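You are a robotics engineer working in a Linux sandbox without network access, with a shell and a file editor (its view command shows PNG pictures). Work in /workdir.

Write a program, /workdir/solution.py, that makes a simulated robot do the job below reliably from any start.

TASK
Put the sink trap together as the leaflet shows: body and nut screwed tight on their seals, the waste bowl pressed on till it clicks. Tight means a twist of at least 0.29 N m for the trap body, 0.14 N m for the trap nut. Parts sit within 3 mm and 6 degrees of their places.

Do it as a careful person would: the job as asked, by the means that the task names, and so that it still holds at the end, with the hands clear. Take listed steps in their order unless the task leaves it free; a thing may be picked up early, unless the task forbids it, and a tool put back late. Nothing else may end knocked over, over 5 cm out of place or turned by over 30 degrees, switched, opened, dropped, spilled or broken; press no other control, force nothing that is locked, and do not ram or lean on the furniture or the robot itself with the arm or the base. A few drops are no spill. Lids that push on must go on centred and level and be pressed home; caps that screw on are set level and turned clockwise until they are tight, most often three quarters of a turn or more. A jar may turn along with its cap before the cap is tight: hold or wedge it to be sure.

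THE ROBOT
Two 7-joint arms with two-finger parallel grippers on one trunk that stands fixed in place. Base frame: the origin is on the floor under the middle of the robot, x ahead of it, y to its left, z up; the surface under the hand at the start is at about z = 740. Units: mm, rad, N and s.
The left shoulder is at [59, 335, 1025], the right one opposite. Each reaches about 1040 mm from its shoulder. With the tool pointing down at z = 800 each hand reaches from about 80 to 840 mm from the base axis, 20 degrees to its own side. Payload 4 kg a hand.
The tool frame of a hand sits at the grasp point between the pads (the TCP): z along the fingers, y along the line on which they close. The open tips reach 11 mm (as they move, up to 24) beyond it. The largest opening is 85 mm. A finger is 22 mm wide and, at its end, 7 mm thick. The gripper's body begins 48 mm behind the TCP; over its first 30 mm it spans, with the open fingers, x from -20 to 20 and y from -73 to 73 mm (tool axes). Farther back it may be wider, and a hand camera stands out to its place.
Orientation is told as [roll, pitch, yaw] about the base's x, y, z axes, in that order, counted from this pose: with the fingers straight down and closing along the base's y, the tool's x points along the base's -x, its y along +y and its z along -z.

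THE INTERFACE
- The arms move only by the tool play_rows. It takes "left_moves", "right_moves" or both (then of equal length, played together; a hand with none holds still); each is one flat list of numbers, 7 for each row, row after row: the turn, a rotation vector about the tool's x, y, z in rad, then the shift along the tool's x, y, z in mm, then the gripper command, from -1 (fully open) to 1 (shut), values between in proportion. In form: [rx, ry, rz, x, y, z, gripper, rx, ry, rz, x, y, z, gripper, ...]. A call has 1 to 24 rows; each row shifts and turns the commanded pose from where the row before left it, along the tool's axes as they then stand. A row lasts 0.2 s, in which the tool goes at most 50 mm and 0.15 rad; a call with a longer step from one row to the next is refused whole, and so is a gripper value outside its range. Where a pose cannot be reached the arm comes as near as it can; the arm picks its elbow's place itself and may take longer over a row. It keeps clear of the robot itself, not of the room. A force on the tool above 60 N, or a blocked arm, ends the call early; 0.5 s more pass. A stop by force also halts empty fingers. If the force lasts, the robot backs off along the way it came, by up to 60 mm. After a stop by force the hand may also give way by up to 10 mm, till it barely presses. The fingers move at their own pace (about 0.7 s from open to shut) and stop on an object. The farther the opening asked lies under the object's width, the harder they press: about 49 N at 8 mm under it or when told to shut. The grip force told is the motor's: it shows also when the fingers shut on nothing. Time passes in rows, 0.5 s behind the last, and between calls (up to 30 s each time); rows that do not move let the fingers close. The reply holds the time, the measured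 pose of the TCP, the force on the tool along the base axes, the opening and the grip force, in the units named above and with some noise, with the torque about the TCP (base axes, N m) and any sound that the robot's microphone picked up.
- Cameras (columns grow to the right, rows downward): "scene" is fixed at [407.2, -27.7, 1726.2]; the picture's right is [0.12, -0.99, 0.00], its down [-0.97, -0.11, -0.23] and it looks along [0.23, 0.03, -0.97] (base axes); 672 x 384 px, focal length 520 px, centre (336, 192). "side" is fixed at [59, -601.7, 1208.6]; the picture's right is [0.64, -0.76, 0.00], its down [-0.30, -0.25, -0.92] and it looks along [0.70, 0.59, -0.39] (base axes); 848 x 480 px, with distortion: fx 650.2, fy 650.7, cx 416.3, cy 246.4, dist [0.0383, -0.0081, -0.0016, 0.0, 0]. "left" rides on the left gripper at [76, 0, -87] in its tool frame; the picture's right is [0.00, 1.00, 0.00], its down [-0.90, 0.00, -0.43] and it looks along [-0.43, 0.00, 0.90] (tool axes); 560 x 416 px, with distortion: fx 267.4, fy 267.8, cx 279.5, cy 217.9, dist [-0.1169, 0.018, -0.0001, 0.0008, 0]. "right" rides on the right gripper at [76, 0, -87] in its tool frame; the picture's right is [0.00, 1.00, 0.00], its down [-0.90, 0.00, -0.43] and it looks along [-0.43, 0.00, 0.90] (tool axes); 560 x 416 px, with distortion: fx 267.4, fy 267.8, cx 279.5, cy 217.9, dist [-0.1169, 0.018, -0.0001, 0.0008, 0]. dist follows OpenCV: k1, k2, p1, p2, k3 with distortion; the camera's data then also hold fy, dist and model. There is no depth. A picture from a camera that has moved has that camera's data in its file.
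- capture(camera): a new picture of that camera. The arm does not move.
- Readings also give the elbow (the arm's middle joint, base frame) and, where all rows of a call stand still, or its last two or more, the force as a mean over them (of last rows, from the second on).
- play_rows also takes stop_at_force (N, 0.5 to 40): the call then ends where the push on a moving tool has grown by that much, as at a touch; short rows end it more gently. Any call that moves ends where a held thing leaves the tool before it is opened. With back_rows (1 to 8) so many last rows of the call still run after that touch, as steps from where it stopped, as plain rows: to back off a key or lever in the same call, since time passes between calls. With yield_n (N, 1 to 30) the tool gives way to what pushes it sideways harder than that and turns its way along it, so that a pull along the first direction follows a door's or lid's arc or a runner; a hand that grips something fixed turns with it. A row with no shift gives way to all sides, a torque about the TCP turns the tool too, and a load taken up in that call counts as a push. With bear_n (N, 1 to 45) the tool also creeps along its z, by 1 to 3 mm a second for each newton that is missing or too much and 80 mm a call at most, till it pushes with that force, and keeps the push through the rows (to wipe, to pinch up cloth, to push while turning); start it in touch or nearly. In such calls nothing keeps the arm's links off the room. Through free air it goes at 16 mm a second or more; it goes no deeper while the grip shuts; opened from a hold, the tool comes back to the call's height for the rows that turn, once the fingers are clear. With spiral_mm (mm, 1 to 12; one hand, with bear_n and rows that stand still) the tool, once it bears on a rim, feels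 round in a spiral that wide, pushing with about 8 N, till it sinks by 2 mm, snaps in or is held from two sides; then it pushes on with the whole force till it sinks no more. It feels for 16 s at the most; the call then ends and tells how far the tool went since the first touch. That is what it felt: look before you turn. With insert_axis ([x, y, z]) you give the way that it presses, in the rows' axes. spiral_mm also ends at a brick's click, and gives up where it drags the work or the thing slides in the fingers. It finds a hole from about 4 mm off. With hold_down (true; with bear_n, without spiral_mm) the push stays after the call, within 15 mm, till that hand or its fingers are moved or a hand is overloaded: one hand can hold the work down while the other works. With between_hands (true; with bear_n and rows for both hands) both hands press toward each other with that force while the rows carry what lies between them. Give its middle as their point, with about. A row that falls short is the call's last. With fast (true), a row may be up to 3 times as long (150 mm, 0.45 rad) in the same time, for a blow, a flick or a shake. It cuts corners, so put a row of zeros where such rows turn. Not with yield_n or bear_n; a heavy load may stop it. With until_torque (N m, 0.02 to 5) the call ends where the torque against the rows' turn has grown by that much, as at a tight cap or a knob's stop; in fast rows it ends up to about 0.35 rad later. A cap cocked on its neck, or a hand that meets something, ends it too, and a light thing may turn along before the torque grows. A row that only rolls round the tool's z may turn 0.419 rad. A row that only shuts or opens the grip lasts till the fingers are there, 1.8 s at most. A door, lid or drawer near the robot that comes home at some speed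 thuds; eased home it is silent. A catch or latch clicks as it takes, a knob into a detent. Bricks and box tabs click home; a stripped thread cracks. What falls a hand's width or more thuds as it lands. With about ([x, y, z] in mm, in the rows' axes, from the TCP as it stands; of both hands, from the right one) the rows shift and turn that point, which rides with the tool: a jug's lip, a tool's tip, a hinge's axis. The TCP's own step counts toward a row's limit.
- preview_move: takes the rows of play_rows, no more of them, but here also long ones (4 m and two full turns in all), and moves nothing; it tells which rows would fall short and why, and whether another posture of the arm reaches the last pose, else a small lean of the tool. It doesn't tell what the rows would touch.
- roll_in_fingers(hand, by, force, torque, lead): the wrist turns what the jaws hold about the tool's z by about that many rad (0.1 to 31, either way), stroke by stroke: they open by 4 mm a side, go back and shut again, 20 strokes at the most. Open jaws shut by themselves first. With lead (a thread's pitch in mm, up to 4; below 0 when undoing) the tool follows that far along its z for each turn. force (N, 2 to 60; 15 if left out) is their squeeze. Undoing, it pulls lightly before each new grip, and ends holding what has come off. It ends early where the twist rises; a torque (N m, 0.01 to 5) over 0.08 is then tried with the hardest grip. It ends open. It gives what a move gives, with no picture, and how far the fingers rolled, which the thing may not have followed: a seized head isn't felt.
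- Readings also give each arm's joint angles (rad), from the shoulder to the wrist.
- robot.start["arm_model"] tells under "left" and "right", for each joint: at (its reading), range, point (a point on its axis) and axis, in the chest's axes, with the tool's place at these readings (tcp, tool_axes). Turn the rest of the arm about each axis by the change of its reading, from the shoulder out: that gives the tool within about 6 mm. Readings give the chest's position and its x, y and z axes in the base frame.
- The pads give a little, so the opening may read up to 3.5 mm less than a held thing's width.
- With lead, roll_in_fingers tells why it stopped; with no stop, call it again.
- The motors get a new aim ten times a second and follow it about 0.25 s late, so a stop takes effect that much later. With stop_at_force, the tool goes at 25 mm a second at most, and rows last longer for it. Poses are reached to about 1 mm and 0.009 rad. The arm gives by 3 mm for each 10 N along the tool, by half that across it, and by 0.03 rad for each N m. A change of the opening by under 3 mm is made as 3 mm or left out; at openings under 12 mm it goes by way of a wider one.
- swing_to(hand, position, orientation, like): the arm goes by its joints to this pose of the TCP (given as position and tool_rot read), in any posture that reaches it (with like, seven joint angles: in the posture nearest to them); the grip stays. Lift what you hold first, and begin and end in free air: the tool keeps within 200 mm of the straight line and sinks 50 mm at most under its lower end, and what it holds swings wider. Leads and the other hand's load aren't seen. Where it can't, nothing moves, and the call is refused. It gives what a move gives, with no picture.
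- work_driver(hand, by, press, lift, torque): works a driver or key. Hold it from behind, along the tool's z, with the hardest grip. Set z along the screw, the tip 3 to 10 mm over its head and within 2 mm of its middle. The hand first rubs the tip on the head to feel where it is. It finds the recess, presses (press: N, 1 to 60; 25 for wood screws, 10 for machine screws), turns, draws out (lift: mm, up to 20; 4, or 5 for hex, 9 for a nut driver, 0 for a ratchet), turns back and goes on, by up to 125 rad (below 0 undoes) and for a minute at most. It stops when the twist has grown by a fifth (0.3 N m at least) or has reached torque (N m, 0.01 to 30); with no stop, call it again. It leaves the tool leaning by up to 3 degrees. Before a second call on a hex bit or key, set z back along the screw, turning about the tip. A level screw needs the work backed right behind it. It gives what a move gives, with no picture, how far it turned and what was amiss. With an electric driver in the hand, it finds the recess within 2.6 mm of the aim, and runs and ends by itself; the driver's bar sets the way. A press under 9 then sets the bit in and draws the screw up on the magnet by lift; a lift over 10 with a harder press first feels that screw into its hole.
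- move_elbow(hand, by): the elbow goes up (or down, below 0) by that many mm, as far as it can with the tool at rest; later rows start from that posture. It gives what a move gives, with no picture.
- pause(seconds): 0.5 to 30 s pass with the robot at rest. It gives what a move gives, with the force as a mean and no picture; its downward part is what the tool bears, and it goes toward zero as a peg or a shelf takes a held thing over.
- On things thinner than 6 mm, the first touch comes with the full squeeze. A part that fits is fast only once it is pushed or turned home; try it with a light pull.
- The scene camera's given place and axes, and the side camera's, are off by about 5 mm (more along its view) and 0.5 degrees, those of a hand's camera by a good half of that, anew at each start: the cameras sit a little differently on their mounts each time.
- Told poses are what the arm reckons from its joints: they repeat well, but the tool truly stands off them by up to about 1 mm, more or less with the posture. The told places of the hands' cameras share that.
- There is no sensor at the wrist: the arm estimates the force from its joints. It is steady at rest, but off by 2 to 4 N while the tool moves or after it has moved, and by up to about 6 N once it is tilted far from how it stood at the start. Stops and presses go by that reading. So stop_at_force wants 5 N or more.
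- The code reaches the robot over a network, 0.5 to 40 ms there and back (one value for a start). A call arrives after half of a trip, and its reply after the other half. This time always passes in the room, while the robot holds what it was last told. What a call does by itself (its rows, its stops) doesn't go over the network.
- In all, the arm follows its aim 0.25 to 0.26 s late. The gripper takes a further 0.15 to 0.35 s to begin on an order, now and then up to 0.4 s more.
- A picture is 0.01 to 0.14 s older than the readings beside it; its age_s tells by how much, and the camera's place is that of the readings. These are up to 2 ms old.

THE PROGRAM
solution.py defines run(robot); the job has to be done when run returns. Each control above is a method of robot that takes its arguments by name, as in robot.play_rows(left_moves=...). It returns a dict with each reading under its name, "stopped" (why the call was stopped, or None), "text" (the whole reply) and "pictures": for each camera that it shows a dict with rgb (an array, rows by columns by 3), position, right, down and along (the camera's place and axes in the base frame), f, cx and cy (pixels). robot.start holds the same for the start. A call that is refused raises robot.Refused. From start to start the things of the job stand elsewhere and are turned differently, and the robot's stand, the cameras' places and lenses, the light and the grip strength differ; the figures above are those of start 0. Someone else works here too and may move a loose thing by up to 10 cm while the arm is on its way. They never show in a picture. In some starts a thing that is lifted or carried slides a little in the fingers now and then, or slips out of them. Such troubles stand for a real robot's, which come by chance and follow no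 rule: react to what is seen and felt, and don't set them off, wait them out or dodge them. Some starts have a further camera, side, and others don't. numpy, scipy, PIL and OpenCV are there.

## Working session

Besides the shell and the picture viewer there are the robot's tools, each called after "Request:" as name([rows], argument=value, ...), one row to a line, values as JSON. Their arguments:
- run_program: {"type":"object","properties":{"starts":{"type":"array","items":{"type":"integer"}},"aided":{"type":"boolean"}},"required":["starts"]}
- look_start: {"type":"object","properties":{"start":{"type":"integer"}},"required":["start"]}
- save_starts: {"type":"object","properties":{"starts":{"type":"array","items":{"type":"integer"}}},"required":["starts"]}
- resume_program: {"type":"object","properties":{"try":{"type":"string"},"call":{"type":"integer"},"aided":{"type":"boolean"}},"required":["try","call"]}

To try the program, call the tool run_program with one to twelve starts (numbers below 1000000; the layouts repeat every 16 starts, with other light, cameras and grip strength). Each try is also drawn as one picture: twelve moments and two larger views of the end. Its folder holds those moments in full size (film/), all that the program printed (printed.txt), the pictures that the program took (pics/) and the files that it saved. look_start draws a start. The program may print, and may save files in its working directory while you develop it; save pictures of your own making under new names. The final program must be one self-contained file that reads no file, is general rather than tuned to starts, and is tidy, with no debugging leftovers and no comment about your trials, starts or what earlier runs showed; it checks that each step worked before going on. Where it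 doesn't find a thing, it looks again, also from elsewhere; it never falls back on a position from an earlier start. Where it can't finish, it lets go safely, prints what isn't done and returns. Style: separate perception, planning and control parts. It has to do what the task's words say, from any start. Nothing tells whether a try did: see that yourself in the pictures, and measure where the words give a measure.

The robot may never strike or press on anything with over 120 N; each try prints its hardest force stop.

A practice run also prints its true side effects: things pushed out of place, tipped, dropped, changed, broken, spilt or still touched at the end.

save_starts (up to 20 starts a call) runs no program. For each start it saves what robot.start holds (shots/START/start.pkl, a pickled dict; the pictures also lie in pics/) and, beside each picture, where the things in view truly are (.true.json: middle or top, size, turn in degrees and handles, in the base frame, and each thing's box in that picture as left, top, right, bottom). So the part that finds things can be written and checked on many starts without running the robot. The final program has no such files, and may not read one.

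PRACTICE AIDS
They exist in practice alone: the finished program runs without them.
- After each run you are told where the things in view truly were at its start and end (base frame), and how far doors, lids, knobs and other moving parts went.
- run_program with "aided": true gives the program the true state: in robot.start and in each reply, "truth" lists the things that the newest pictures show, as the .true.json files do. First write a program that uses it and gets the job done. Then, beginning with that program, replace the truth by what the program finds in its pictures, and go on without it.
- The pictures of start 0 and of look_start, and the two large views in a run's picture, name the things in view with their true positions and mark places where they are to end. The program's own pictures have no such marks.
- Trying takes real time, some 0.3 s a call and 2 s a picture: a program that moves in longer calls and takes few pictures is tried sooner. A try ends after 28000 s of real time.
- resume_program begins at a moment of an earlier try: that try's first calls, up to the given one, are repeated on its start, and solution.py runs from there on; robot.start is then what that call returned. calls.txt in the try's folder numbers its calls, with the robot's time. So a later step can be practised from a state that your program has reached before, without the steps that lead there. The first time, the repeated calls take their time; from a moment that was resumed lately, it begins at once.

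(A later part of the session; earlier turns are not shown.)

```bash
cd /workdir && cat src/00_head.py src/35_find.py src/38_bench.py
```

```text
"""Assemble the sink trap with two arms.

Sections: geometry, models of the parts and hands, perception, control, planning, skills, the job.
Units are mm, rad, N and N m; poses are in the robot's base frame unless named otherwise.
"""
import copy
import re
from collections import namedtuple
from functools import lru_cache

import cv2
import numpy as np
from scipy.spatial.transform import Rotation


# ======================================================================================
# Perception: finding and measuring parts
# ======================================================================================

Sighting = namedtuple("Sighting", "placed score")
NO_SHIFT = np.zeros((1, 3))


def spun(placed, angle):
    return Placed(placed.part, placed.pose.turned(angle * placed.pose.axis))


def nudged(placed, x, frame):
    """The part shifted by x[:3] and tipped by x[3:5] in a frame, and spun by x[5] about its axis."""
    pose = spun(placed, x[5]).pose.turned(frame.R @ [x[3], x[4], 0.0], frame.p)
    return Placed(placed.part, pose.shifted(frame.R @ x[:3]))


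def spin_freedom(part):
    return 0.2 if part.has_spout else 1e-4


def rate(views, placed, others):
    """A sighting of a placed part, scored by its edges and its tone."""
    edges = support(views, placed, others)
    return Sighting(placed, edges * ramp(tone_match(views, placed, others), 0.15, 0.55))


def fit(views, things, sigma, others=(), reaches=(4, 3, 2, 2)):
    """Sightings of the parts that things(x) places, with x and the cameras' places fitted."""
    count = len(sigma)

    def cameras(x):
        return [view.remounted([*shift, 0, 0, 0]) for view, shift in zip(views, x[count:].reshape(-1, 3))]

    def with_others(x):
        placed = things(x[:count])
        return [(one, [*others, *(rest for rest in placed if rest is not one)]) for one in placed]

    sigma = [*sigma, *np.repeat([view.slack for view in views], 3)]
    x = refine(lambda x: [(view, *thing) for view in cameras(x) for thing in with_others(x)], sigma, reaches)
    return [rate(cameras(x), *thing) for thing in with_others(x)]


def best_of(views, guesses, shifts, others=(), penalty=0.0):
    """The best fitting of several guesses at each of many shifts; later guesses pay a penalty each."""
    best, best_score = None, -np.inf
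    for rank, guess in enumerate(guesses):
        scores = scan(views, guess, shifts, others) - penalty * rank
        if scores.max() > best_score:
            best, best_score = guess.shifted(shifts[np.argmax(scores)]), scores.max()
    return best


def with_spout_found(views, placed, others=()):
    if not placed.part.has_spout:
        return placed
    spout = Placed(Part("spout", "any", *spout_pieces(placed.part)), placed.pose)
    angles = np.linspace(-np.pi, np.pi, 60, endpoint=False)
    scores = [scan(views, spun(spout, angle), NO_SHIFT, others)[0] for angle in angles]
    return spun(placed, angles[np.argmax(scores)])


def spout_pieces(part):
    """The piece that carries the spout and the spout, which is all that shows how the part is turned."""
    index = next(i for i, (_, pose) in enumerate(part.pieces) if pose.tilt > 1)
    return part.pieces[0][0], part.pieces[max(index - 1, 1):index + 1]


def measure(views, guess, others=(), lift=3.0):
    """Fit a resting part: free on its support and within about lift of its height."""
    frame = Pose(guess.pose.p)
    sigma = [4, 4, lift, 1e-4, 1e-4, spin_freedom(guess.part)]
    return fit(views, lambda x: [nudged(guess, x, frame)], sigma, others)[0]


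def find_near(views, guess, others=(), reach=15.0, lift=3.0, turned=True):
    """A sighting of a resting part within reach of a guess; unless turned, it points about as guessed."""
    rough = best_of(views, [guess], grid([reach, 0, 0], [0, reach, 0], step=1.5), others)
    return measure(views, with_spout_found(views, rough, others) if turned else rough, others, lift)


def find_leaning(views, guess, others=()):
    """A sighting of a part near a guess that may be off in its tilt, or be end for end."""
    shifts = grid([6, 0, 0], [0, 6, 0], [0, 0, 6], step=2.0) + 2 * UP
    starts = [guess] if guess.part in SEALS else [guess, guess.turned(np.pi * guess.pose.R[:, 0])]
    sightings = []
    for start in starts:
        tipped = [start.turned(start.pose.R @ level(k * np.pi / 4) * tilt) for tilt in (0.12, 0.3) for k in range(8)]
        rough = with_spout_found(views, best_of(views, [start, *tipped], shifts, others, penalty=0.001), others)
        frame, sigma = Pose(rough.middle, rough.pose.R), [3, 3, 3, 0.08, 0.08, spin_freedom(guess.part)]
        sightings += fit(views, lambda x: [nudged(rough, x, frame)], sigma, others)
    return max(sightings, key=lambda sighting: sighting.score)


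def overlaps(part, middles, others):
    """Which of these middles would put the part inside one of the others; a seal may lie anywhere."""
    inside = np.zeros(len(middles), bool)
    for other in () if part in SEALS else others:
        inside |= np.linalg.norm((middles - other.middle)[:, :2], axis=1) < 0.8 * other.part.radius + 0.5 * part.radius
    return inside


def peaks_in_cell(views, models, shifts, others):
    """For each placed model, its best score over the shifts and the model so shifted."""
    part, peaks = models[0].part, []
    shifts = shifts[~overlaps(part, models[0].middle + shifts, others)]
    for model in models if len(shifts) else ():
        probes = model.skin[::max(1, len(part.skin) // 30)] + shifts[:, None]
        tones = np.mean([sample(view.likeness(part.tone), view.project(probes)).mean(axis=(1, 2)) for view in views], 0)
        likely = tones > 0.3
        if likely.any():
            blur = 1.5 if len(models) < 3 else 2.2
            scores = scan(views, model, shifts[likely], blur=blur, stride=2) * ramp(tones[likely], 0.1, 0.6)
            peaks.append((scores.max(), model.shifted(shifts[likely][np.argmax(scores)]), views))
    return peaks


def search(views, models, bounds, others=(), keep=6, cell=20.0):
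    """Sightings, best first, of a part that rests like one of the models within bounds (x0, x1, y0, y1)."""
    shifts, peaks = grid([cell, 0, 0], [0, cell, 0], step=2.0), []
    for x in np.arange(bounds[0] + cell, bounds[1] + cell, 2 * cell):
        for y in np.arange(bounds[2] + cell, bounds[3] + cell, 2 * cell):
            here = [model.shifted([x, y, 0]) for model in models]
            probes = here[0].skin[::max(1, len(here[0].part.skin) // 30)]
            seeing = [view for view in views if view.shows(probes, others).mean() > 0.6]
            seeing = sorted(seeing, key=lambda view: np.linalg.norm(view.camera.p - here[0].middle))[:2]
            peaks += peaks_in_cell(seeing, here, shifts, others) if seeing else []
    chosen, sightings = [], []
    for _, placed, seeing in sorted(peaks, key=lambda peak: -peak[0]):
        if len(chosen) < keep and not any(alike(placed, earlier) for earlier in chosen):
            chosen.append(placed)
            sightings.append(sharpen(seeing, placed, others))
    return sorted(sightings, key=lambda sighting: -sighting.score)


def alike(a, b):
    return np.linalg.norm(a.middle - b.middle) < 14 and abs(a.pose.axis @ b.pose.axis) > 0.85


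def sharpen(views, rough, others):
    """A sighting from a rough find; it counts for less the more of it other things hide."""
    if rough.pose.tilt < 0.1:
        sighting = measure(views, with_spout_found(views, rough, others), others)
    else:
        sighting = find_leaning(views, rough, others)
    free = np.mean([view.shows(sighting.placed.skin, others).mean() for view in views])
    return Sighting(sighting.placed, sighting.score * ramp(free, 0.1, 0.7))


def find_ridges(views, seal, others):
    """Points round a seal where a tray's rim or a rail stands: all pictures have an edge there at that height."""
    points = np.array([*seal.middle[:2], TRAY_RAILS]) + grid([50, 0, 0], [0, 50, 0], step=1.0)
    side, edges = int(np.sqrt(len(points))), []
    for view in views:
        shown = view.shows(points, [seal, *others]).reshape(side, side).astype(np.uint8)
        shown = cv2.erode(shown, np.ones((5, 5), np.uint8)).ravel() > 0
        field = sample(view.orientation_field("any", 0.7), view.project(points)[None])[0]
        edges.append(np.where(shown, np.linalg.norm(field, axis=1), np.inf))
    weakest = np.min(edges, axis=0)
    return points[np.isfinite(weakest) & (weakest > 0.2)]


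def rough_in_hand(views, held, tool, others=()):
    """Where a held part roughly is, given that it may have slid or swung between the pads."""
    pads = tool.advanced(10.0)
    guesses = [nudged(held, [0, 0, 0, 0, swing, 0], pads) for swing in (0, 0.08, -0.08, 0.18, -0.18, 0.3, -0.3)]
    shifts = grid(6 * tool.R[:, 0], 8 * tool.axis, step=1.0) + 5 * tool.axis
    return best_of(views, guesses, shifts, others, penalty=0.008)


def in_hand_freedom(part):
    """How far a part may be off in the tool's axes; the pads keep only tall walls from rolling."""
    return [2.0, 0.6, 2.0, 0.04 if part in (*SEALS, STRAINER) else 0.008, 0.04, spin_freedom(part)]


def find_trap_and_load(views, trap, held, tool):
    """Sightings of the trap and of the part held over it, from one fit so that they agree."""
    trap, pads = best_of(views, [trap], grid([8, 0, 0], [0, 8, 0], step=1.0), [held]), tool.advanced(10.0)
    sigma = [3, 3, 0.4, 1e-4, 1e-4, spin_freedom(trap.part)] + in_hand_freedom(held.part)

    def fitted_from(start):
        return fit(views, lambda x: [nudged(trap, x[:6], Pose(trap.pose.p)), nudged(start, x[6:], pads)], sigma)

    stayed, slid = fitted_from(held), fitted_from(rough_in_hand(views, held, tool, [trap]))
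    return slid if slid[1].score > stayed[1].score + 0.03 else stayed


def find_trap_and_rider(views, trap, part, askew=False):
    """Sightings of the trap and of a part that sits on it: on its axis, or else askew.

    The part counts as absent if the trap's edges that it ought to hide show better than its own.
    """
    trap = best_of(views, [trap], grid([8, 0, 0], [0, 8, 0], step=1.0))
    seated = Placed(part, trap.pose.raised(SEAT[part]))
    guesses, shifts = [seated], np.outer(np.arange(-1.0, trap.part.height - SEAT[part] + 6), UP)
    if askew or part in SEALS:
        tilts = (0.1, 0.2, 0.34, 0.5, 0.68) if part in SEALS else (0.1, 0.2, 0.34)
        guesses += [seated.turned(tilt * level(k * np.pi / 4)) for tilt in tilts for k in range(8)]
    if askew:
        shifts = (shifts[::2, None] + grid([8, 0, 0], [0, 8, 0], step=2.0)).reshape(-1, 3)
    rider = best_of(views, guesses, shifts, [trap], penalty=0.001)
    rider = with_spout_found(views, rider, [trap])
    play, lean = (1.5, 0.08) if askew or part in SEALS else (0.5, 0.02)
    sigma = [3, 3, 0.4, 1e-4, 1e-4, spin_freedom(trap.part), play, play, 3, lean, lean, spin_freedom(part)]

    def things(x):
        return [nudged(trap, x[:6], Pose(trap.pose.p)), nudged(rider, x[6:] + [*x[:3], 0, 0, 0], Pose(rider.middle))]

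    trap_seen, rider_seen = fit(views, things, sigma)
    absent = support(views, trap_seen.placed, behind=rider_seen.placed) > rider_seen.score
    return trap_seen, Sighting(rider_seen.placed, 0.0) if absent else rider_seen


def calibrate(views, cup):
    """How a hand's camera sits on its mount, from its views of the standing cup from several sides.

    The shift is first solved from where each view alone puts the cup, then all is fitted together.
    """
    shifts = grid([14, 0, 0], [0, 14, 0], [0, 0, 12], step=1.2)
    apparent = np.ravel([measure([view], best_of([view], [cup], shifts)).placed.pose.p - cup.pose.p for view in views])
    effects = np.vstack([np.hstack([-view.camera.R, np.eye(3)[:, :2]]) for view in views])
    rough = np.linalg.lstsq(effects, apparent, rcond=None)[0]
    start = np.concatenate([rough[:3], np.zeros(3), rough[3:], apparent - effects @ rough])

    def scene(change):
        x = start + change
        return [(view.remounted(x[:6]), cup.shifted([x[6], x[7], 0] + shift), ())
                for view, shift in zip(views, x[8:].reshape(-1, 3))]

    change = refine(scene, [2.5] * 3 + [0.005] * 3 + [3.0] * 2 + [0.3] * 3 * len(views), (5, 4, 3, 2, 2))
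    return (start + change)[:6], min(support([view], placed) for view, placed, _ in scene(change))


# ======================================================================================
# Perception: what is known about the bench
# ======================================================================================

WORK_SPOT = np.array([420.0, 0.0, TABLE])
SEARCH_ORDER = (CUP_SEAL, PIPE_SEAL, NUT, BODY, CUP, BOWL, PIPE, STRAINER, STOPPER)
TRAYS_BOUNDS = (340.0, 860.0, -520.0, 520.0)
TABLE_BOUNDS = (200.0, 920.0, -620.0, 620.0)
FOUND = 0.45
FOLLOWED = 0.35


def ways_to_rest(part, tumbled=False):
    low = (TABLE + TRAY_FLOOR) / 2
    return rest_poses(part, low, tumbled) + (rest_poses(part, TRAY_RAILS) if part in SEALS else [])


def bounds_round(place, reach):
    return place[0] - reach, place[0] + reach, place[1] - reach, place[1] + reach


def stood_up(placed):
    return Placed(placed.part, upright(*placed.pose.p, heading_of(placed.pose.R[:, 0])))


class Bench:
    """The trap as far as it stands, the loose parts' poses, and where mislaid parts were last."""

    def __init__(self):
        self.base, self.fitted = Pose(WORK_SPOT), ()
        self.loose, self.mislaid = {}, {}

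    @property
    def trap(self):
        return Placed(assembly(self.fitted), self.base)

    @property
    def top(self):
        """The height of the trap's top."""
        return TABLE + self.trap.part.height

    @property
    def trap_astray(self):
        return np.linalg.norm(self.base.p - WORK_SPOT) > 30

    def things(self, without=None):
        loose = [placed for part, placed in self.loose.items() if part is not without]
        return loose + ([self.trap] if self.fitted else [])

    def seat_of(self, part, above=0.0):
        return Placed(part, self.base.raised(SEAT[part] + above))

    def off_axis(self, placed):
        return np.linalg.norm((placed.middle - self.base.p)[:2])

    def over_trap(self, placed):
        return bool(self.fitted) and self.off_axis(placed) < 25

    def on_trap(self, part):
        """Whether a part that is not yet fitted was last known to be on the trap."""
        return part in self.loose and self.over_trap(self.loose[part])

    def note(self, placed):
        self.loose[placed.part] = placed
        self.mislaid.pop(placed.part, None)

    def note_trap(self, pose):
        base = upright(*pose.p[:2], TABLE, heading_of(pose.R[:, 0]))
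        for part in list(filter(self.on_trap, self.loose)):
            self.loose[part] = self.loose[part].shifted(base.p - self.base.p)
        self.base = base

    def mislay(self, part):
        """Forget how a part lies and keep only its place."""
        if part in self.loose:
            self.mislaid[part] = self.loose.pop(part).middle

    def add(self, part):
        self.loose.pop(part, None)
        if part not in self.fitted:
            self.fitted += (part,)

    def take_stock(self, views):
        """Note the standing parts that the pictures show and that are not yet known."""
        for part in (part for part in SEARCH_ORDER if part not in self.loose):
            sightings = search(views, ways_to_rest(part), TRAYS_BOUNDS, self.things())
            if sightings and sightings[0].score > FOUND:
                self.note(sightings[0].placed)

    def candidates(self, views, part, bounds):
        """Sightings, best first, of a part that may lie any way."""
        return search(views, ways_to_rest(part, tumbled=True), bounds, self.things(part))

    def identify(self, views, part, place):
        """Find how a part lies from several close pictures round a place. Returns whether it is there."""
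        others = self.things(part)
        sightings = [find_leaning(views, rough.placed, others)
                     for rough in self.candidates(views, part, bounds_round(place, 120))[:2]]
        if not sightings or max(sighting.score for sighting in sightings) < FOUND:
            return False
        placed = max(sightings, key=lambda sighting: sighting.score).placed
        if placed.pose.tilt < 0.08:
            placed = measure(views, stood_up(placed), others).placed
        self.note(placed if self.fitted else placed.resting_on(Pose(placed.middle).at_height(TABLE).p))
        return True

    def locate(self, view, part, reach):
        """Measure a loose part that rests as it did, near its last place. Returns whether it is there."""
        others, known = self.things(part), self.loose[part]
        standing = known.pose.tilt < 0.02
        placed, score = find_near([view], known, others, reach, lift=3.0 if standing else 0.3, turned=standing)
        if score < FOUND:
            return False
        if standing and view.slack > 1:
            placed = Placed(part, placed.pose.at_height(TABLE))
        elif standing:
            on_rails = part in SEALS or known.bottom > TRAY_RAILS - 2
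            floors = (TABLE, TRAY_FLOOR, TRAY_RAILS) if on_rails else (TABLE, TRAY_FLOOR)
            drop, ray = min((z - placed.pose.p[2] for z in floors), key=abs), placed.middle - view.camera.p
            placed = measure([view], placed.shifted(ray * drop / ray[2]), others, lift=0.3).placed
        self.note(placed)
        return True

    def locate_trap(self, views):
        """Look for the trap well round its last place. Returns whether it was found."""
        model = Placed(self.trap.part, Pose(TABLE * UP, self.base.R))
        others = [placed for part, placed in self.loose.items() if not self.on_trap(part)]
        sightings = search(views, [model], bounds_round(self.base.p, 120), others)
        if not sightings or sightings[0].score < FOUND:
            return False
        self.note_trap(sightings[0].placed.pose)
        return True
```

```bash
cd /workdir && cat src/30_vision.py; cat dev/g3.py; cat dev/off.py; cat dev/x_stuck.py
```

```text
# ======================================================================================
# Perception: fitting the models to pictures
# ======================================================================================

WOOD = np.array([0.66, 0.52, 0.355])

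Edges = namedtuple("Edges", "local normals weights")


def ramp(value, zero, one):
    return np.clip((value - zero) / (one - zero), 0, 1)


class View:
    """A picture, its camera (whose place may be off by about slack), and the hands in it."""

    def __init__(self, picture, hands=(), slack=2.0):
        self.camera = Pose(picture["position"], np.column_stack([picture[k] for k in ("right", "down", "along")]))
        self.focal = np.array([picture["f"], picture.get("fy", picture["f"])], float)
        self.centre = np.array([picture["cx"], picture["cy"]], float)
        self.distortion = picture.get("dist", [0.0] * 5)
        self.hands, self.slack = list(hands), slack
        self.rgb = cv2.GaussianBlur(np.asarray(picture["rgb"], np.float32), (0, 0), 0.7)
        self.fields = {}

    def remounted(self, error):
        """The same view with the camera shifted and turned in its own axes."""
        view = copy.copy(self)
        view.camera = self.camera @ Pose(error[:3], turn(error[3:]))
        return view

    def project(self, points):
        local = self.camera.to_local(points)
        depth = np.maximum(local[..., 2], 1e-3)
        x, y = np.clip(local[..., 0] / depth, -2, 2), np.clip(local[..., 1] / depth, -2, 2)
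        k1, k2, p1, p2, k3 = self.distortion
        r2 = x * x + y * y
        radial = 1 + r2 * (k1 + r2 * (k2 + r2 * k3))
        bent = np.stack([x * radial + 2 * p1 * x * y + p2 * (r2 + 2 * x * x),
                         y * radial + p1 * (r2 + 2 * y * y) + 2 * p2 * x * y], axis=-1)
        return self.centre + self.focal * bent

    def shows(self, points, others=()):
        """Which points lie in the picture and are hidden by neither a hand nor the other things."""
        uv = self.project(points)
        seen = np.all((uv > 4) & (uv < np.array(self.rgb.shape[1::-1]) - 5), axis=1)
        for thing in [*self.hands, *others]:
            if seen.any():
                seen[seen] = ~thing.hides(points[seen], self.camera.p)
        return seen

    def edges(self, placed, others=()):
        """The visible edge points of a placed part, with their outward normals in the picture."""
        contour = placed.part.contour(placed.pose.to_local(self.camera.p))
        contour = select(contour, self.shows(placed.pose.to_world(contour.points), [placed, *others]))
        uv, along, out = (self.project(placed.pose.to_world(contour.points + step))
                          for step in (0, contour.tangents, contour.outward))
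        along, out = along - uv, out - uv
        normals = unit(along[:, ::-1] * [1, -1])
        normals *= np.where(np.sum(normals * out, axis=1) < 0, -1, 1)[:, None]
        lengths = np.linalg.norm(along, axis=1)
        return Edges(contour.points, normals, contour.weights * lengths / lengths.max(initial=1e-9))

    def channels(self, tone):
        """The picture in which parts of this tone have their clearest edges."""
        if tone not in ("red", "blue"):
            return self.rgb
        if tone not in self.fields:
            r, g, b = cv2.split(self.rgb)
            excess = r - 2 * g + b if tone == "red" else b - r
            self.fields[tone] = np.maximum(excess, 0)[..., None]
        return self.fields[tone]

    def likeness(self, tone):
        """How well each pixel matches a tone, with the table's wood as the reference for the light."""
        if "balanced" not in self.fields:
            pixels = self.rgb[::4, ::4].reshape(-1, 3)
            r, g, b = pixels.T
            wood = (r > 1.08 * g) & (r < 1.8 * g) & (g > 1.12 * b)
            light = np.median(pixels[wood], axis=0) / WOOD if wood.mean() > 0.05 else 2 * pixels.mean(axis=0)
            self.fields["balanced"] = self.rgb / light.astype(np.float32)
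        if ("likeness", tone) not in self.fields:
            r, g, b = cv2.split(self.fields["balanced"] + 0.02)
            red, blue, bright = np.log(r / g), np.log(b / g), (r + g + b) / 3
            neutral = ramp(blue - red, -0.5, -0.35) * ramp(blue - red, 0.6, 0.4)
            self.fields["likeness", tone] = {
                "red": ramp(red + 0.5 * blue, 0.25, 0.5),
                "blue": ramp(blue - red, 0.3, 0.6),
                "black": ramp(bright, 0.3, 0.2),
                "white": neutral * ramp(bright, 0.33, 0.55),
                "grey": neutral * ramp(bright, 0.12, 0.25) * ramp(bright, 1.0, 0.7),
                "steel": neutral * ramp(bright, 0.12, 0.25),
                "any": ramp(blue - red, -0.55, -0.4)}[tone].astype(np.float32)
        return self.fields["likeness", tone]

    def contrast_floor(self):
        """The slope per pixel that counts as a half-certain edge, by the local brightness."""
        if "floor" not in self.fields:
            self.fields["floor"] = 1.5 + 0.03 * cv2.blur(self.rgb.mean(axis=2), (5, 5))
        return self.fields["floor"]

    def orientation_field(self, tone, blur):
        """Edge certainty times the doubled edge direction, smoothed by this many pixels."""
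        key = (tone if tone in ("red", "blue") else None, blur)
        if key not in self.fields:
            image = self.channels(tone)
            gx, gy = (cv2.Sobel(image, cv2.CV_32F, *d, scale=0.125).reshape(image.shape) for d in ((1, 0), (0, 1)))
            field = np.dstack([np.mean(gx * gx - gy * gy, axis=2), np.mean(2 * gx * gy, axis=2)])
            power = np.linalg.norm(field, axis=2) + (1.5 * self.contrast_floor()) ** 2
            self.fields[key] = cv2.GaussianBlur(field / power[..., None], (0, 0), blur)
        return self.fields[key]

    def find_edges(self, tone, uv, normals, reach):
        """For each point, the offset along its normal to the best edge, and that edge's certainty."""
        steps = np.arange(-reach - 1.0, reach + 1.01, 0.5)
        tangents = normals[:, ::-1] * [1, -1]
        line = uv[:, None] + steps[:, None] * normals[:, None]
        profile = sum(sample(self.channels(tone), line + side * tangents[:, None]) for side in (-1, 0, 1)) / 3
        slope = profile[:, :-2] - profile[:, 2:]
        if tone in ("red", "blue"):
            slope = np.maximum(slope, 0)
        strength = np.sqrt(np.mean(slope ** 2, axis=2))
        left, mid, right = strength[:, :-2], strength[:, 1:-1], strength[:, 2:]
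        offsets = steps[2:-2] + 0.25 * np.clip((right - left) / np.maximum(2 * mid - left - right, 1e-6), -1, 1)
        certainty = mid ** 2 / (mid ** 2 + sample(self.contrast_floor(), uv[:, None])[..., 0] ** 2)
        certainty *= (mid >= left) & (mid > right)
        best = np.argmax(certainty * mid ** 0.3 * np.exp(-0.5 * (offsets / reach) ** 2), axis=1)
        rows = np.arange(len(uv))
        return offsets[rows, best], certainty[rows, best]


def sample(image, uv):
    """Bilinear samples of an image at a two-dimensional array of pixel places."""
    values = cv2.remap(image, np.ascontiguousarray(uv, np.float32), None, cv2.INTER_LINEAR)
    return values.reshape(*uv.shape[:2], -1)


def refine(scene, sigma, reaches):
    """Adjust parameters until the models' edges lie on the pictures' edges.

    scene(x) lists (view, placed part, other things) for the parameters x, which are held to zero
    with the spreads in sigma. Each round looks for edges within the next of the reaches, in pixels.
    """
    sigma = np.array(sigma, float)
    x = np.zeros(len(sigma))
    for reach in reaches:
        items = scene(x)
        edges = [view.edges(placed, others) for view, placed, others in items]

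        def across(items):
            return np.concatenate([np.sum(view.project(placed.pose.to_world(e.local)) * e.normals, axis=1)
                                   for (view, placed, _), e in zip(items, edges)])

        hits = [view.find_edges(placed.part.tone, view.project(placed.pose.to_world(e.local)), e.normals, reach)
                for (view, placed, _), e in zip(items, edges) if len(e.local)]
        if not hits:
            break
        offsets, certainty = map(np.concatenate, zip(*hits))
        trust = certainty * np.concatenate([e.weights for e in edges])
        here = across(items)
        jacobian = np.column_stack([(across(scene(x + step)) - here) / step.sum() for step in np.diag(sigma * 1e-3)])
        step = np.zeros(len(x))
        for _ in range(6):
            weights = trust / (1 + ((offsets - jacobian @ step) / (0.3 * reach)) ** 2) ** 2
            information = jacobian.T @ (weights[:, None] * jacobian) + np.diag(sigma ** -2.0)
            step = np.linalg.solve(information, jacobian.T @ (weights * offsets) - x / sigma ** 2)
        x += step
    return x


def support(views, placed, others=(), behind=None):
    """The share of a part's visible edges that the pictures confirm, or of those behind another thing."""
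    confirmed = total = 0.0
    for view in views:
        edges = view.edges(placed, others)
        if behind is not None:
            edges = select(edges, behind.hides(placed.pose.to_world(edges.local), view.camera.p))
        if len(edges.local):
            uv = view.project(placed.pose.to_world(edges.local))
            offsets, certainty = view.find_edges(placed.part.tone, uv, edges.normals, 2)
            confirmed += np.sum(edges.weights * certainty * np.exp(-(offsets / 1.2) ** 2))
            total += np.sum(edges.weights)
    return confirmed / (total + 6.0)


def tone_match(views, placed, others=()):
    """How well the visible surface of a placed part matches the part's tone."""
    skin, values = placed.skin, [0.0]
    for view in views:
        points = skin[view.shows(skin, [placed, *others])]
        if len(points):
            values.extend(sample(view.likeness(placed.part.tone), view.project(points)[None]).ravel())
    return float(np.mean(values))


def scan(views, placed, shifts, others=(), blur=1.2, stride=1):
    """How well the pictures' edges run along the part's, for each of many shifts of the part."""
    score, total = np.zeros(len(shifts)), 10.0 / stride
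    for view in views:
        edges = select(view.edges(placed, others), slice(None, None, stride))
        if len(edges.local):
            uv = view.project(placed.pose.to_world(edges.local) + shifts[:, None])
            nx, ny = edges.normals.T
            wanted = np.column_stack([nx * nx - ny * ny, 2 * nx * ny]) * edges.weights[:, None]
            score += np.einsum("spk,pk->s", sample(view.orientation_field(placed.part.tone, blur), uv), wanted)
            total += edges.weights.sum()
    return score / total


def grid(*spans, step):
    """Shifts on a grid, each span being a vector that reaches from the middle to one end."""
    shifts = np.zeros((1, 3))
    for span in np.array(spans, float):
        count = int(round(np.linalg.norm(span) / step))
        line = np.outer(np.arange(-count, count + 1) / max(count, 1), span)
        shifts = (shifts[:, None] + line).reshape(-1, 3)
    return shifts
exec(open('/workdir/dev/off.py').read())
ims = []
def show(run, trio, part):
    M = mountings(run); side = glob.glob(f'/workdir/runs/{run}/pics/{trio[0]:03d}_*.png')[0].split('_')[-1][:-4]
    def V(n):
        v = loadpic(run, n); v.hands = [Gripper(tool_of(run, n), 85)]; v.slack = 0.1; return v.remounted(M[side])
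    b = Bench(); b.fitted = (CUP,); views = [V(n) for n in trio]
    if not b.identify(views, part, tool_of(run, trio[2]).p): return
    p = b.loose[part]; t0 = time.time(); R = find_ridges(views, p, b.things(part)); v = views[2]
    print(run, trio, part.name, p.pose.p, np.degrees(p.pose.tilt).round(1), 'bottom', round(p.bottom, 1), len(R), round(time.time() - t0, 2))
    c = v.project(p.middle); s = 2.6; x0, y0 = c - 60
    im = draw(v, [], box=(x0, y0, 120, 120), s=s)
    for q in v.project(R): cv2.circle(im, (int((q[0] - x0) * s), int((q[1] - y0) * s)), 0, (0, 255, 0), -1)
    ims.append(label(im, f'{run[-3:]} {trio[0]}'))
def trios(run):
    N = numbers(run, 'left'); P = [tool_of(run, n).p for n in N]
    return [tuple(N[i:i + 3]) for i in range(len(N) - 2) if abs((P[i] - P[i + 1])[1] - 140) < 12 and abs((P[i] - P[i + 2])[1] - 70) < 12]
if __name__ == 'off':
    for run, part in (('092_start146', CUP_SEAL), ('092_start144', CUP_SEAL), ('092_start145', CUP_SEAL), ('088_start125', PIPE_SEAL), ('088_start134', PIPE_SEAL), ('080_start116', CUP_SEAL), ('080_start116', PIPE_SEAL), ('080_start114', PIPE_SEAL), ('080_start121', PIPE_SEAL)):
        for t in [t for t in trios(run) if (t[0] < 200) == (part is CUP_SEAL)][:3]: show(run, t, part)
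    mosaic(ims, 5, '/workdir/dev/out.png')
"""Offline views from the pictures of a run without the dev hook."""
__name__ = 'off'; exec(open('/workdir/dev/pics.py').read())
CAM = Pose([76, 0, -87], np.column_stack([[0, 1, 0], unit([-0.9, 0, -0.43]), unit([-0.43, 0, 0.9])]))
def numbers(run, side=''): return sorted(int(os.path.basename(f).split('_')[0]) for f in glob.glob(f'/workdir/runs/{run}/pics/*_{side or "*"}.png'))
def tool_of(run, n):
    d = json.load(open(glob.glob(f'/workdir/runs/{run}/pics/{int(n):03d}_*.json')[0]))
    return Pose(d['position'], np.column_stack([d[k] for k in ('right', 'down', 'along')])) @ CAM.inverse()
def mountings(run):
    f = f'/workdir/runs/{run}/mount.pkl'
    if os.path.exists(f): return pickle.load(open(f, 'rb'))
    out = {}
    for side in ('left', 'right'):
        N = numbers(run, side); k = next(i for i, n in enumerate(N) if abs(abs(heading_of(tool_of(run, n).R[:, 1]) % (2 * np.pi) - np.pi * 1.5) - 0.14) < 0.03 and abs(tool_of(run, n).p[2] - 832) < 4)
        V = [loadpic(run, n) for n in N[k - 3:k + 1]]
        for v, n in zip(V, N[k - 3:k + 1]): v.hands = [Gripper(tool_of(run, n), 85)]
        out[side], s = calibrate(V, Placed(CUP, upright(*tool_of(run, N[k - 2]).p[:2], TABLE)))
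    pickle.dump(out, open(f, 'wb')); return out
def pair(run, n, gap, slack=(0.1, 1.0)):
    M = mountings(run); V = [loadpic(run, n), loadpic(run, n + 1)]; hands = [Gripper(tool_of(run, n), gap), Gripper(tool_of(run, n + 1), 85)]; out = []
    for v, s in zip(V, slack):
        v.hands = hands; v.slack = s; out.append(v.remounted(M[v.tag.split('_')[1]]))
    return out

_P, _R, _T = np.array([366.9464105595179, 18.370335538673014, 755.8844244785635]), np.array([[0.921140439105673, 0.004055852120227758, -0.3892092515701377], [0.38923038124803844, -0.009706159570955676, 0.9210893011971694], [-4.192510705232969e-05, -0.9999446687342066, -0.010519396956261756]]), np.array([[-0.4734919478458337, 0.8808, 0.007732743701837505], [0.6781003662476496, 0.37, -0.6350083411222277], [-0.5621803924655598, -0.2955, -0.7723079025409937]])

def _j(arm, tag): log('@', tag, arm.pose.p.round(), 'axis', arm.pose.axis.round(2).tolist(), 'yaw', round(arm.yaw_of(arm.pose), 2), arm.reading('joint angles').round(2).tolist(), 'elbow', arm.reading('elbow'), 'wrist', round(np.linalg.norm(arm.pose.advanced(-WRIST).p - arm.shoulder)))
def _pv(arm, tag, *goals):
    steps = [x.inverse() @ y for x, y in zip((arm.aim, *goals), goals)]
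    log('@  preview', tag, arm.rig.call('preview_move', **arm._rows(steps))['text'][:330].replace('\n', ' '))
def _run(robot):
    job = Job(robot); arm, b = job.left, job.bench
    for a in job.rig.arms: a.open_to(OPEN); job.go_home(a)
    job.travel(job.right, aside_pose(job.right))
    job.look_down_on(arm, np.array([347., 64, 740])); _j(arm, 'look')
    g = Grasp(Placed(PIPE, Pose(_P, _R)), _T, -54); arm.grasp = g
    try:
        job.travel(arm, g.approach.at_height(890)); _j(arm, 'over'); arm.move(g.approach); _j(arm, 'approach'); arm.move(g.pose); _j(arm, 'grasp')
        arm.load = g.load(arm.pose); arm.move(arm.aim.raised(22)); _j(arm, 'lifted')
        goal = plan_set_down(arm, []); log('@ goal', goal.p, goal.axis, setting_down(arm.load)); _pv(arm, 'set down', arm.between(arm.aim, goal.raised(22), 0.5), goal.raised(22), goal)
        job.travel(arm, goal.raised(22)); _j(arm, 'there'); arm.move(goal); _j(arm, 'down'); arm.load = None
        arm.back_off(g.rise); _j(arm, 'backed off')
        job.look_down_on(arm, np.array([375., 270, 740])); _j(arm, 'look again')
    except Trouble as t:
        log('@ TROUBLE', t, arm.rig.readings['text'][-420:].replace('\n', ' ')); _j(arm, 'stuck'); arm.load = None
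        _pv(arm, 'back', arm.aim.advanced(-8)); _pv(arm, 'up', arm.aim.raised(80)); _pv(arm, 'up+out', arm.aim.shifted([40, 0, 80])); _pv(arm, 'home', home_pose(arm, arm.yaw_of(arm.aim)))
        try: arm.swing(pointing_down(arm.aim.p).at_height(940), DOWN_POSTURE); _j(arm, 'swung')
        except Trouble as t: log('@ no swing', t)
```

```bash
cd /workdir && sed -n 1,270p src/20_models.py
```

```text
# ======================================================================================
# Models of the parts and the hands
# ======================================================================================

TABLE = 740.0
TRAY_FLOOR = TABLE + 4.0
TRAY_RAILS = TABLE + 12.0

Contour = namedtuple("Contour", "points tangents outward weights")


class Lathe:
    """A solid of revolution about z, given by its anticlockwise (radius, height) outline."""

    SPACING = 3.0
    CELL = 0.25

    def __init__(self, outline, bands=(), creases=True):
        self.outline = np.array(outline, float)
        self.radius, self.height = self.outline.max(axis=0)
        self.bands, self.creases = bands, creases
        sides = unit(np.roll(self.outline, -1, axis=0) - self.outline)
        self.normals = np.column_stack([sides[:, 1], -sides[:, 0]])
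        size = np.ceil(self.outline.max(axis=0) / self.CELL).astype(int) + 3
        self.section = np.zeros(size[::-1], np.uint8)
        corners = np.round(self.outline / self.CELL + [0, 1]).astype(np.int32)
        cv2.fillPoly(self.section, [corners], 1)
        self.section = cv2.erode(self.section, np.ones((5, 5), np.uint8))

    def contains(self, points):
        rows, cols = self.section.shape
        col = np.hypot(points[..., 0], points[..., 1]) / self.CELL + 0.5
        row = points[..., 2] / self.CELL + 1.5
        return self.section[np.clip(row, 0, rows - 1).astype(int), np.minimum(col, cols - 1).astype(int)] > 0

    def _circle(self, r, z):
        angles = np.linspace(0, 2 * np.pi, max(12, int(2 * np.pi * r / self.SPACING)), endpoint=False)
        radial = np.column_stack([np.cos(angles), np.sin(angles), 0 * angles])
        return r * radial + z * UP, radial

    def contour(self, eye):
        """Rims and wall outlines that face the eye, as a list of contours."""
        found = []
        for i, (r, z) in enumerate(self.outline):
            before, after = self.normals[i - 1], self.normals[i]
            bend = before[0] * after[1] - before[1] * after[0]
            if r > 0 and bend > 0.05:
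                points, radial = self._circle(r, z)
                fronts = sum(np.sum((n[0] * radial + n[1] * UP) * (eye - points), axis=1) > 0
                             for n in (before, after))
                weights = np.choose(fronts, [0.0, 1.0, 0.4 * (self.creases and bend > 0.8)])
                corner = before + after
                found.append(Contour(points, np.cross(UP, radial), corner[0] * radial + corner[1] * UP, weights))
            found += self._wall(i, eye)
        for r, z in self.bands:
            points, radial = self._circle(r, z)
            facing = np.sum(radial * unit(eye - points), axis=1) > 0.1
            found.append(Contour(points, np.cross(UP, radial), radial, 0.7 * facing))
        return found

    def _wall(self, i, eye):
        """The two lines along which the eye grazes side i of the outline."""
        a, b, n = self.outline[i], self.outline[(i + 1) % len(self.outline)], self.normals[i]
        if n[0] < 0.3 or a[0] == 0:
            return []
        cosine = (n[0] * a[0] + n[1] * (a[1] - eye[2])) / (n[0] * max(np.hypot(*eye[:2]), 1e-6))
        count = int(np.linalg.norm(b - a) / self.SPACING)
        if abs(cosine) > 0.95 or count == 0:
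            return []
        rz = a + np.outer((np.arange(count) + 0.5) / count, b - a)
        lines = []
        for side in (-1, 1):
            radial = level(heading_of(eye) + side * np.arccos(cosine))
            along = unit((b - a)[0] * radial + (b - a)[1] * UP)
            lines.append(Contour(np.outer(rz[:, 0], radial) + np.outer(rz[:, 1], UP), np.tile(along, (count, 1)),
                                 np.tile(n[0] * radial + n[1] * UP, (count, 1)), np.ones(count)))
        return lines

    def skin(self, spacing):
        """Points spread over the surface."""
        points = []
        for a, b in zip(self.outline, np.roll(self.outline, -1, axis=0)):
            count = max(1, int(np.linalg.norm(b - a) / spacing))
            for share in (np.arange(count) + 0.5) / count:
                r, z = a + share * (b - a)
                if r > 0:
                    points.append(self._circle(r, z)[0][::int(spacing / self.SPACING)])
        return np.concatenate(points)


class Part:
    """A part of the trap. Its frame has the origin in the middle of its foot and z up its axis."""

    def __init__(self, name, tone, main, extras=()):
        self.name, self.tone = name, tone
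        self.pieces = [(main, Pose()), *extras]
        self.has_spout = any(pose.tilt > 1 for _, pose in self.pieces)
        self.radius = main.radius
        self.height = max(pose.p[2] + lathe.height for lathe, pose in self.pieces if pose.tilt < 1)
        self.skin = np.concatenate([pose.to_world(lathe.skin(6.0)) for lathe, pose in self.pieces])
        self.middle = self.height / 2 * UP
        self.reach = np.linalg.norm(self.skin - self.middle, axis=1).max() + 3

    def contains(self, points):
        return np.any([lathe.contains(pose.to_local(points)) for lathe, pose in self.pieces], axis=0)

    def contour(self, eye):
        """The edges that face an eye, both in the part's frame."""
        found = [Contour(pose.to_world(c.points), c.tangents @ pose.R.T, c.outward @ pose.R.T, c.weights)
                 for lathe, pose in self.pieces for c in lathe.contour(pose.to_local(eye))]
        whole = Contour(*map(np.concatenate, zip(*found)))
        return select(whole, whole.weights > 0)


def select(record, keep):
    return type(record)(*(field[keep] for field in record))


CUP = Part("trap cup", "white", Lathe(
    [(0, 0), (28.6, 0), (29.4, 3), (29.4, 31), (28.9, 36.2), (24.4, 36.2), (24.1, 53.7), (20.8, 54), (20.8, 3),
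     (0, 3)]))
CUP_SEAL = Part("cup seal", "red", Lathe([(25.3, 0.4), (28.9, 0.3), (29, 4.7), (25.1, 4.4)], creases=False))
BODY = Part("trap body", "white", Lathe(
    [(25, 0), (29.1, 0), (29.3, 15), (26, 15), (26.2, 56.2), (20, 56.2), (19.6, 73.6), (16.6, 73.5), (16.5, 15),
     (25, 15)]),
    extras=[(Lathe([(13, 0), (16, 0), (16, 34), (13, 34)]), Pose([22, 0, 38], turn([0, np.pi / 2, 0])))])
PIPE = Part("dip pipe", "grey", Lathe([(13, 0), (16, 0), (16, 99.6), (12.9, 99.8)], bands=[(16, 85), (16, 91)]))
PIPE_SEAL = Part("pipe seal", "blue", Lathe([(16.4, 0.5), (19.7, 0.3), (19.8, 5.6), (16.3, 5.4)], creases=False))
NUT = Part("trap nut", "white", Lathe([(21, 0), (25.1, 0), (25.1, 21.1), (16.4, 21.8), (16.6, 19.1), (21, 19.1)]))
BOWL = Part("waste bowl", "black", Lathe(
    [(16.4, 0), (19.4, 0), (19.5, 20), (26, 24.7), (26, 37.2), (28.7, 37.2), (28.8, 41.8), (23, 41.5), (23, 26),
     (13, 19), (13, 16), (16.4, 16)]))
STRAINER = Part("waste strainer", "steel", Lathe(
    [(0, 0), (21, 0), (22, 14.8), (29.4, 14.8), (29.4, 16.3), (21.2, 17), (20, 3), (0, 3)]))
STOPPER = Part("waste stopper", "steel", Lathe(
    [(0, 0), (18.8, 0), (18.4, 9.8), (6.5, 12), (6.8, 29.8), (5.3, 31.8), (0, 31.8)]))
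PARTS = [CUP, CUP_SEAL, BODY, PIPE, PIPE_SEAL, NUT, BOWL, STRAINER, STOPPER]
SEALS = (CUP_SEAL, PIPE_SEAL)

# Height of each part's foot above the table in the finished trap.
SEAT = {CUP: 0.0, CUP_SEAL: 36.2, BODY: 41.0, PIPE: 71.0, PIPE_SEAL: 115.0, NUT: 103.2, BOWL: 155.0,
        STRAINER: 183.0, STOPPER: 186.0}
# The tilt at which a part lies on its side, and the tilt from which it safely rights itself.
SIDE_TILT = {CUP: 1.57, CUP_SEAL: 1.57, BODY: 1.64, PIPE: 1.57, PIPE_SEAL: 1.57, NUT: 1.57, BOWL: 1.33,
             STRAINER: 1.3, STOPPER: 2.11}
STEADY_TILT = {CUP: 0.4, CUP_SEAL: 1.2, BODY: 0.3, PIPE: 0.1, PIPE_SEAL: 1.2, NUT: 0.6, BOWL: 0.4,
               STRAINER: 0.7, STOPPER: 0.6}


@lru_cache(maxsize=None)
def assembly(parts):
    """The first parts of the trap, put together, as one part."""
    pieces = [(lathe, pose.raised(SEAT[part])) for part in parts for lathe, pose in part.pieces]
    return Part("trap", "any", pieces[0][0], pieces[1:])


class Placed(namedtuple("Placed", "part pose")):
    """A part at a pose."""

    @property
    def middle(self):
        return self.pose.to_world(self.part.middle)

    @property
    def skin(self):
        return self.pose.to_world(self.part.skin)

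    @property
    def bottom(self):
        """The height of the part's lowest point."""
        frames = [(lathe, self.pose @ pose) for lathe, pose in self.part.pieces]
        return min(frame.p[2] + np.min(lathe.outline @ [-np.sin(frame.tilt), np.cos(frame.tilt)])
                   for lathe, frame in frames)

    @property
    def top(self):
        return self.skin[:, 2].max()

    def shifted(self, by):
        return Placed(self.part, self.pose.shifted(by))

    def turned(self, rotvec):
        """Turned about its middle."""
        return Placed(self.part, self.pose.turned(rotvec, self.middle))

    def resting_on(self, point):
        """Shifted so that its middle is over a point, and its lowest point at that height."""
        return self.shifted(point - np.array([*self.middle[:2], self.bottom]))

    def hides(self, points, eye):
        """Which of the points the part hides from the eye."""
        points, eye = self.pose.to_local(points), self.pose.to_local(eye)
        rays = unit(eye - points)
        nearest = np.sum((self.part.middle - points) * rays, axis=1)
        miss = np.linalg.norm(points + nearest[:, None] * rays - self.part.middle, axis=1)
        near = (miss < self.part.reach) & (nearest > -self.part.reach)
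        steps = np.maximum(nearest[near, None] + np.arange(-self.part.reach, self.part.reach, 1.5), 0.0)
        hidden = np.zeros(len(points), bool)
        hidden[near] = self.part.contains(points[near, None] + steps[..., None] * rays[near, None]).any(axis=1)
        return hidden

    def clearance(self, points):
        """The distance from the cylinders round the part's pieces to the nearest of the points."""
        nearest = 1e9
        for lathe, pose in self.part.pieces:
            local = (self.pose @ pose).to_local(points)
            across = np.maximum(np.hypot(local[:, 0], local[:, 1]) - lathe.radius, 0)
            along = np.maximum(np.abs(local[:, 2] - lathe.height / 2) - lathe.height / 2, 0)
            nearest = np.hypot(across, along).min(initial=nearest)
        return float(nearest)

    def seen_from(self, frame):
        return Placed(self.part, frame.inverse() @ self.pose)

    def carried_by(self, frame):
        return Placed(self.part, frame @ self.pose)


def rest_poses(part, floor, tumbled=False):
    """A part over the origin: standing on a floor, and if tumbled also lying or leaning every way."""
    turns = [np.eye(3)]
    if tumbled and part in SEALS:
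        turns += [turn(tilt * level(k * np.pi / 8)) for tilt in (0.65, 1.0, 1.3, 1.56) for k in range(16)]
    elif tumbled:
        turns += [turn([0, np.pi, 0])]
        turns += [turn(k * np.pi / 12 * UP) @ turn([0, SIDE_TILT[part], 0]) @ turn(np.pi / 2 * UP) for k in range(24)]
    return [Placed(part, Pose(R=R)).resting_on(floor * UP) for R in turns]


def fingertip_reach(gap):
    """How far the fingertips stand beyond the grasp point at this opening."""
    return np.sqrt(57.5 ** 2 - (37 - (85 - gap) / 2) ** 2) - 33.0


class Gripper(namedtuple("Gripper", "pose gap")):
    """A hand at a pose, as boxes in its tool frame."""

    def boxes(self, with_camera=True):
        inner, tip = self.gap / 2, fingertip_reach(self.gap)
        finger = [((-11, inner, tip - 38), (11, inner + 7.5, tip)),
                  ((-14, inner, tip - 62), (14, inner + 16, tip - 22)),
                  ((-18, inner, tip - 66), (18, inner + 32, tip - 38)),
                  ((-18, min(inner, 22) - 8, -92), (18, 75, min(tip - 52, -38)))]
        boxes = finger + [((x0, -y1, z0), (x1, -y0, z1)) for (x0, y0, z0), (x1, y1, z1) in finger]
        boxes += [((-22, -40, -105), (22, 40, -52)), ((-58, -40, -330), (40, 40, -82))]
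        if with_camera:
            boxes += [((35, -20, -125), (100, 20, -75))]
        return np.array(boxes, float)

    @property
    def skin(self):
        shares = np.array(np.meshgrid(*[np.linspace(0, 1, 4)] * 3)).reshape(3, -1).T
        return self.pose.to_world(np.concatenate([low + shares * (high - low) for low, high in self.boxes()]))

    def hides(self, points, eye, margin=1.0):
        points, eye = self.pose.to_local(points), self.pose.to_local(eye)
        boxes = self.boxes(with_camera=np.linalg.norm(eye - [76, 0, -87]) > 20)
        rays = (eye - points)[:, None] + 1e-9
        a = (boxes[:, 0] - margin - points[:, None]) / rays
        b = (boxes[:, 1] + margin - points[:, None]) / rays
        enter, leave = np.minimum(a, b).max(axis=2), np.maximum(a, b).min(axis=2)
        return ((enter < leave) & (leave > 0) & (enter < 1)).any(axis=1)

    def clearance(self, points):
        """The distance from the hand to the nearest of the points."""
        points, boxes = self.pose.to_local(points)[:, None], self.boxes()
        outside = np.maximum(np.maximum(boxes[:, 0] - points, points - boxes[:, 1]), 0)
        return float(np.sqrt(np.sum(outside ** 2, axis=2).min(initial=1e9)))
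```

```bash
cd /workdir && cat runs/092_start146/printed.txt | head -60; sed -n 55,135p runs/092_start146/calls.txt | cut -c1-220
```

```text
fit cup seal: the cup seal slipped out of the fingers
fit cup seal: the jaws did not shut on the cup seal as they should
fit cup seal: the fingers met something on their way round the cup seal
fit cup seal: the jaws did not shut on the cup seal as they should
fit cup seal: the cup seal is not in the fingers
fit cup seal: the trap is not where it was
tighten body: the holding hand does not get round the trap
tighten body: the holding hand does not get round the trap
tighten body: the holding hand does not get round the trap
tighten body: the holding hand does not get round the trap
tighten body: the holding hand does not get round the trap
The trap body is tight: 0.54 N m.
fit pipe: the left hand does not reach where it should
fit pipe: the left hand does not reach where it should
fit pipe: the left hand does not reach where it should
fit pipe: the left hand does not reach where it should
fit pipe: the left hand does not reach where it should
fit pipe: the left hand does not reach where it should
fit pipe: the left hand does not reach where it should
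fit pipe: the left hand does not reach where it should
stand clear: the left hand does not reach where it should
stand clear: the left hand does not reach where it should
stand clear: the left hand does not reach where it should
stand clear: the left hand does not reach where it should
stand clear: the left hand does not reach where it should
stand clear: the left hand does not reach where it should
stand clear: the left hand does not reach where it should
stand clear: the left hand does not reach where it should
Not done: fit pipe, fit pipe seal, fit nut, fit bowl, fit strainer, fit stopper, stand clear
55 113.5 s preview_move
56 115.2 s play_rows
57 116.3 s play_rows
58 120.4 s play_rows
59 120.4 s capture
60 121.2 s play_rows
61 122.7 s play_rows
62 124.0 s play_rows
63 125.3 s play_rows
64 126.8 s play_rows
65 127.9 s play_rows
66 128.8 s play_rows
67 130.5 s play_rows
68 132.2 s play_rows
69 133.5 s play_rows
70 133.6 s capture
71 135.4 s play_rows
72 135.4 s capture
73 136.8 s play_rows
74 136.8 s capture
75 142.0 s play_rows
76 142.0 s capture
77 143.7 s play_rows
78 143.7 s capture
79 145.0 s play_rows
80 145.1 s capture
81 149.1 s preview_move
82 150.6 s play_rows
83 155.1 s play_rows
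84 159.4 s play_rows
85 163.8 s play_rows
86 167.9 s play_rows
87 167.9 s capture
88 168.6 s play_rows
89 170.1 s play_rows
90 171.4 s play_rows
91 172.5 s play_rows
92 173.4 s play_rows
93 175.3 s play_rows
94 176.8 s play_rows
95 181.3 s play_rows
96 186.0 s play_rows
97 190.3 s play_rows
98 190.3 s capture
99 192.1 s play_rows
100 192.1 s capture
101 193.6 s play_rows
102 193.6 s capture
103 199.3 s preview_move
104 201.0 s play_rows
105 202.6 s play_rows
106 206.9 s play_rows
107 206.9 s capture
108 207.7 s play_rows
109 209.4 s play_rows
110 210.3 s play_rows
111 212.2 s play_rows
112 213.7 s play_rows
113 215.3 s play_rows
114 215.3 s capture
115 217.0 s play_rows
116 217.0 s capture
117 218.3 s play_rows
118 218.3 s capture
119 224.8 s preview_move
120 226.5 s play_rows
121 231.1 s play_rows
122 235.6 s play_rows
123 239.9 s play_rows
124 239.9 s capture
125 240.6 s play_rows
126 242.1 s play_rows
127 243.2 s play_rows
128 244.3 s play_rows
129 245.2 s play_rows
130 247.2 s play_rows
131 248.9 s play_rows
132 253.4 s play_rows
133 257.9 s play_rows
134 257.9 s capture
135 259.6 s play_rows
```

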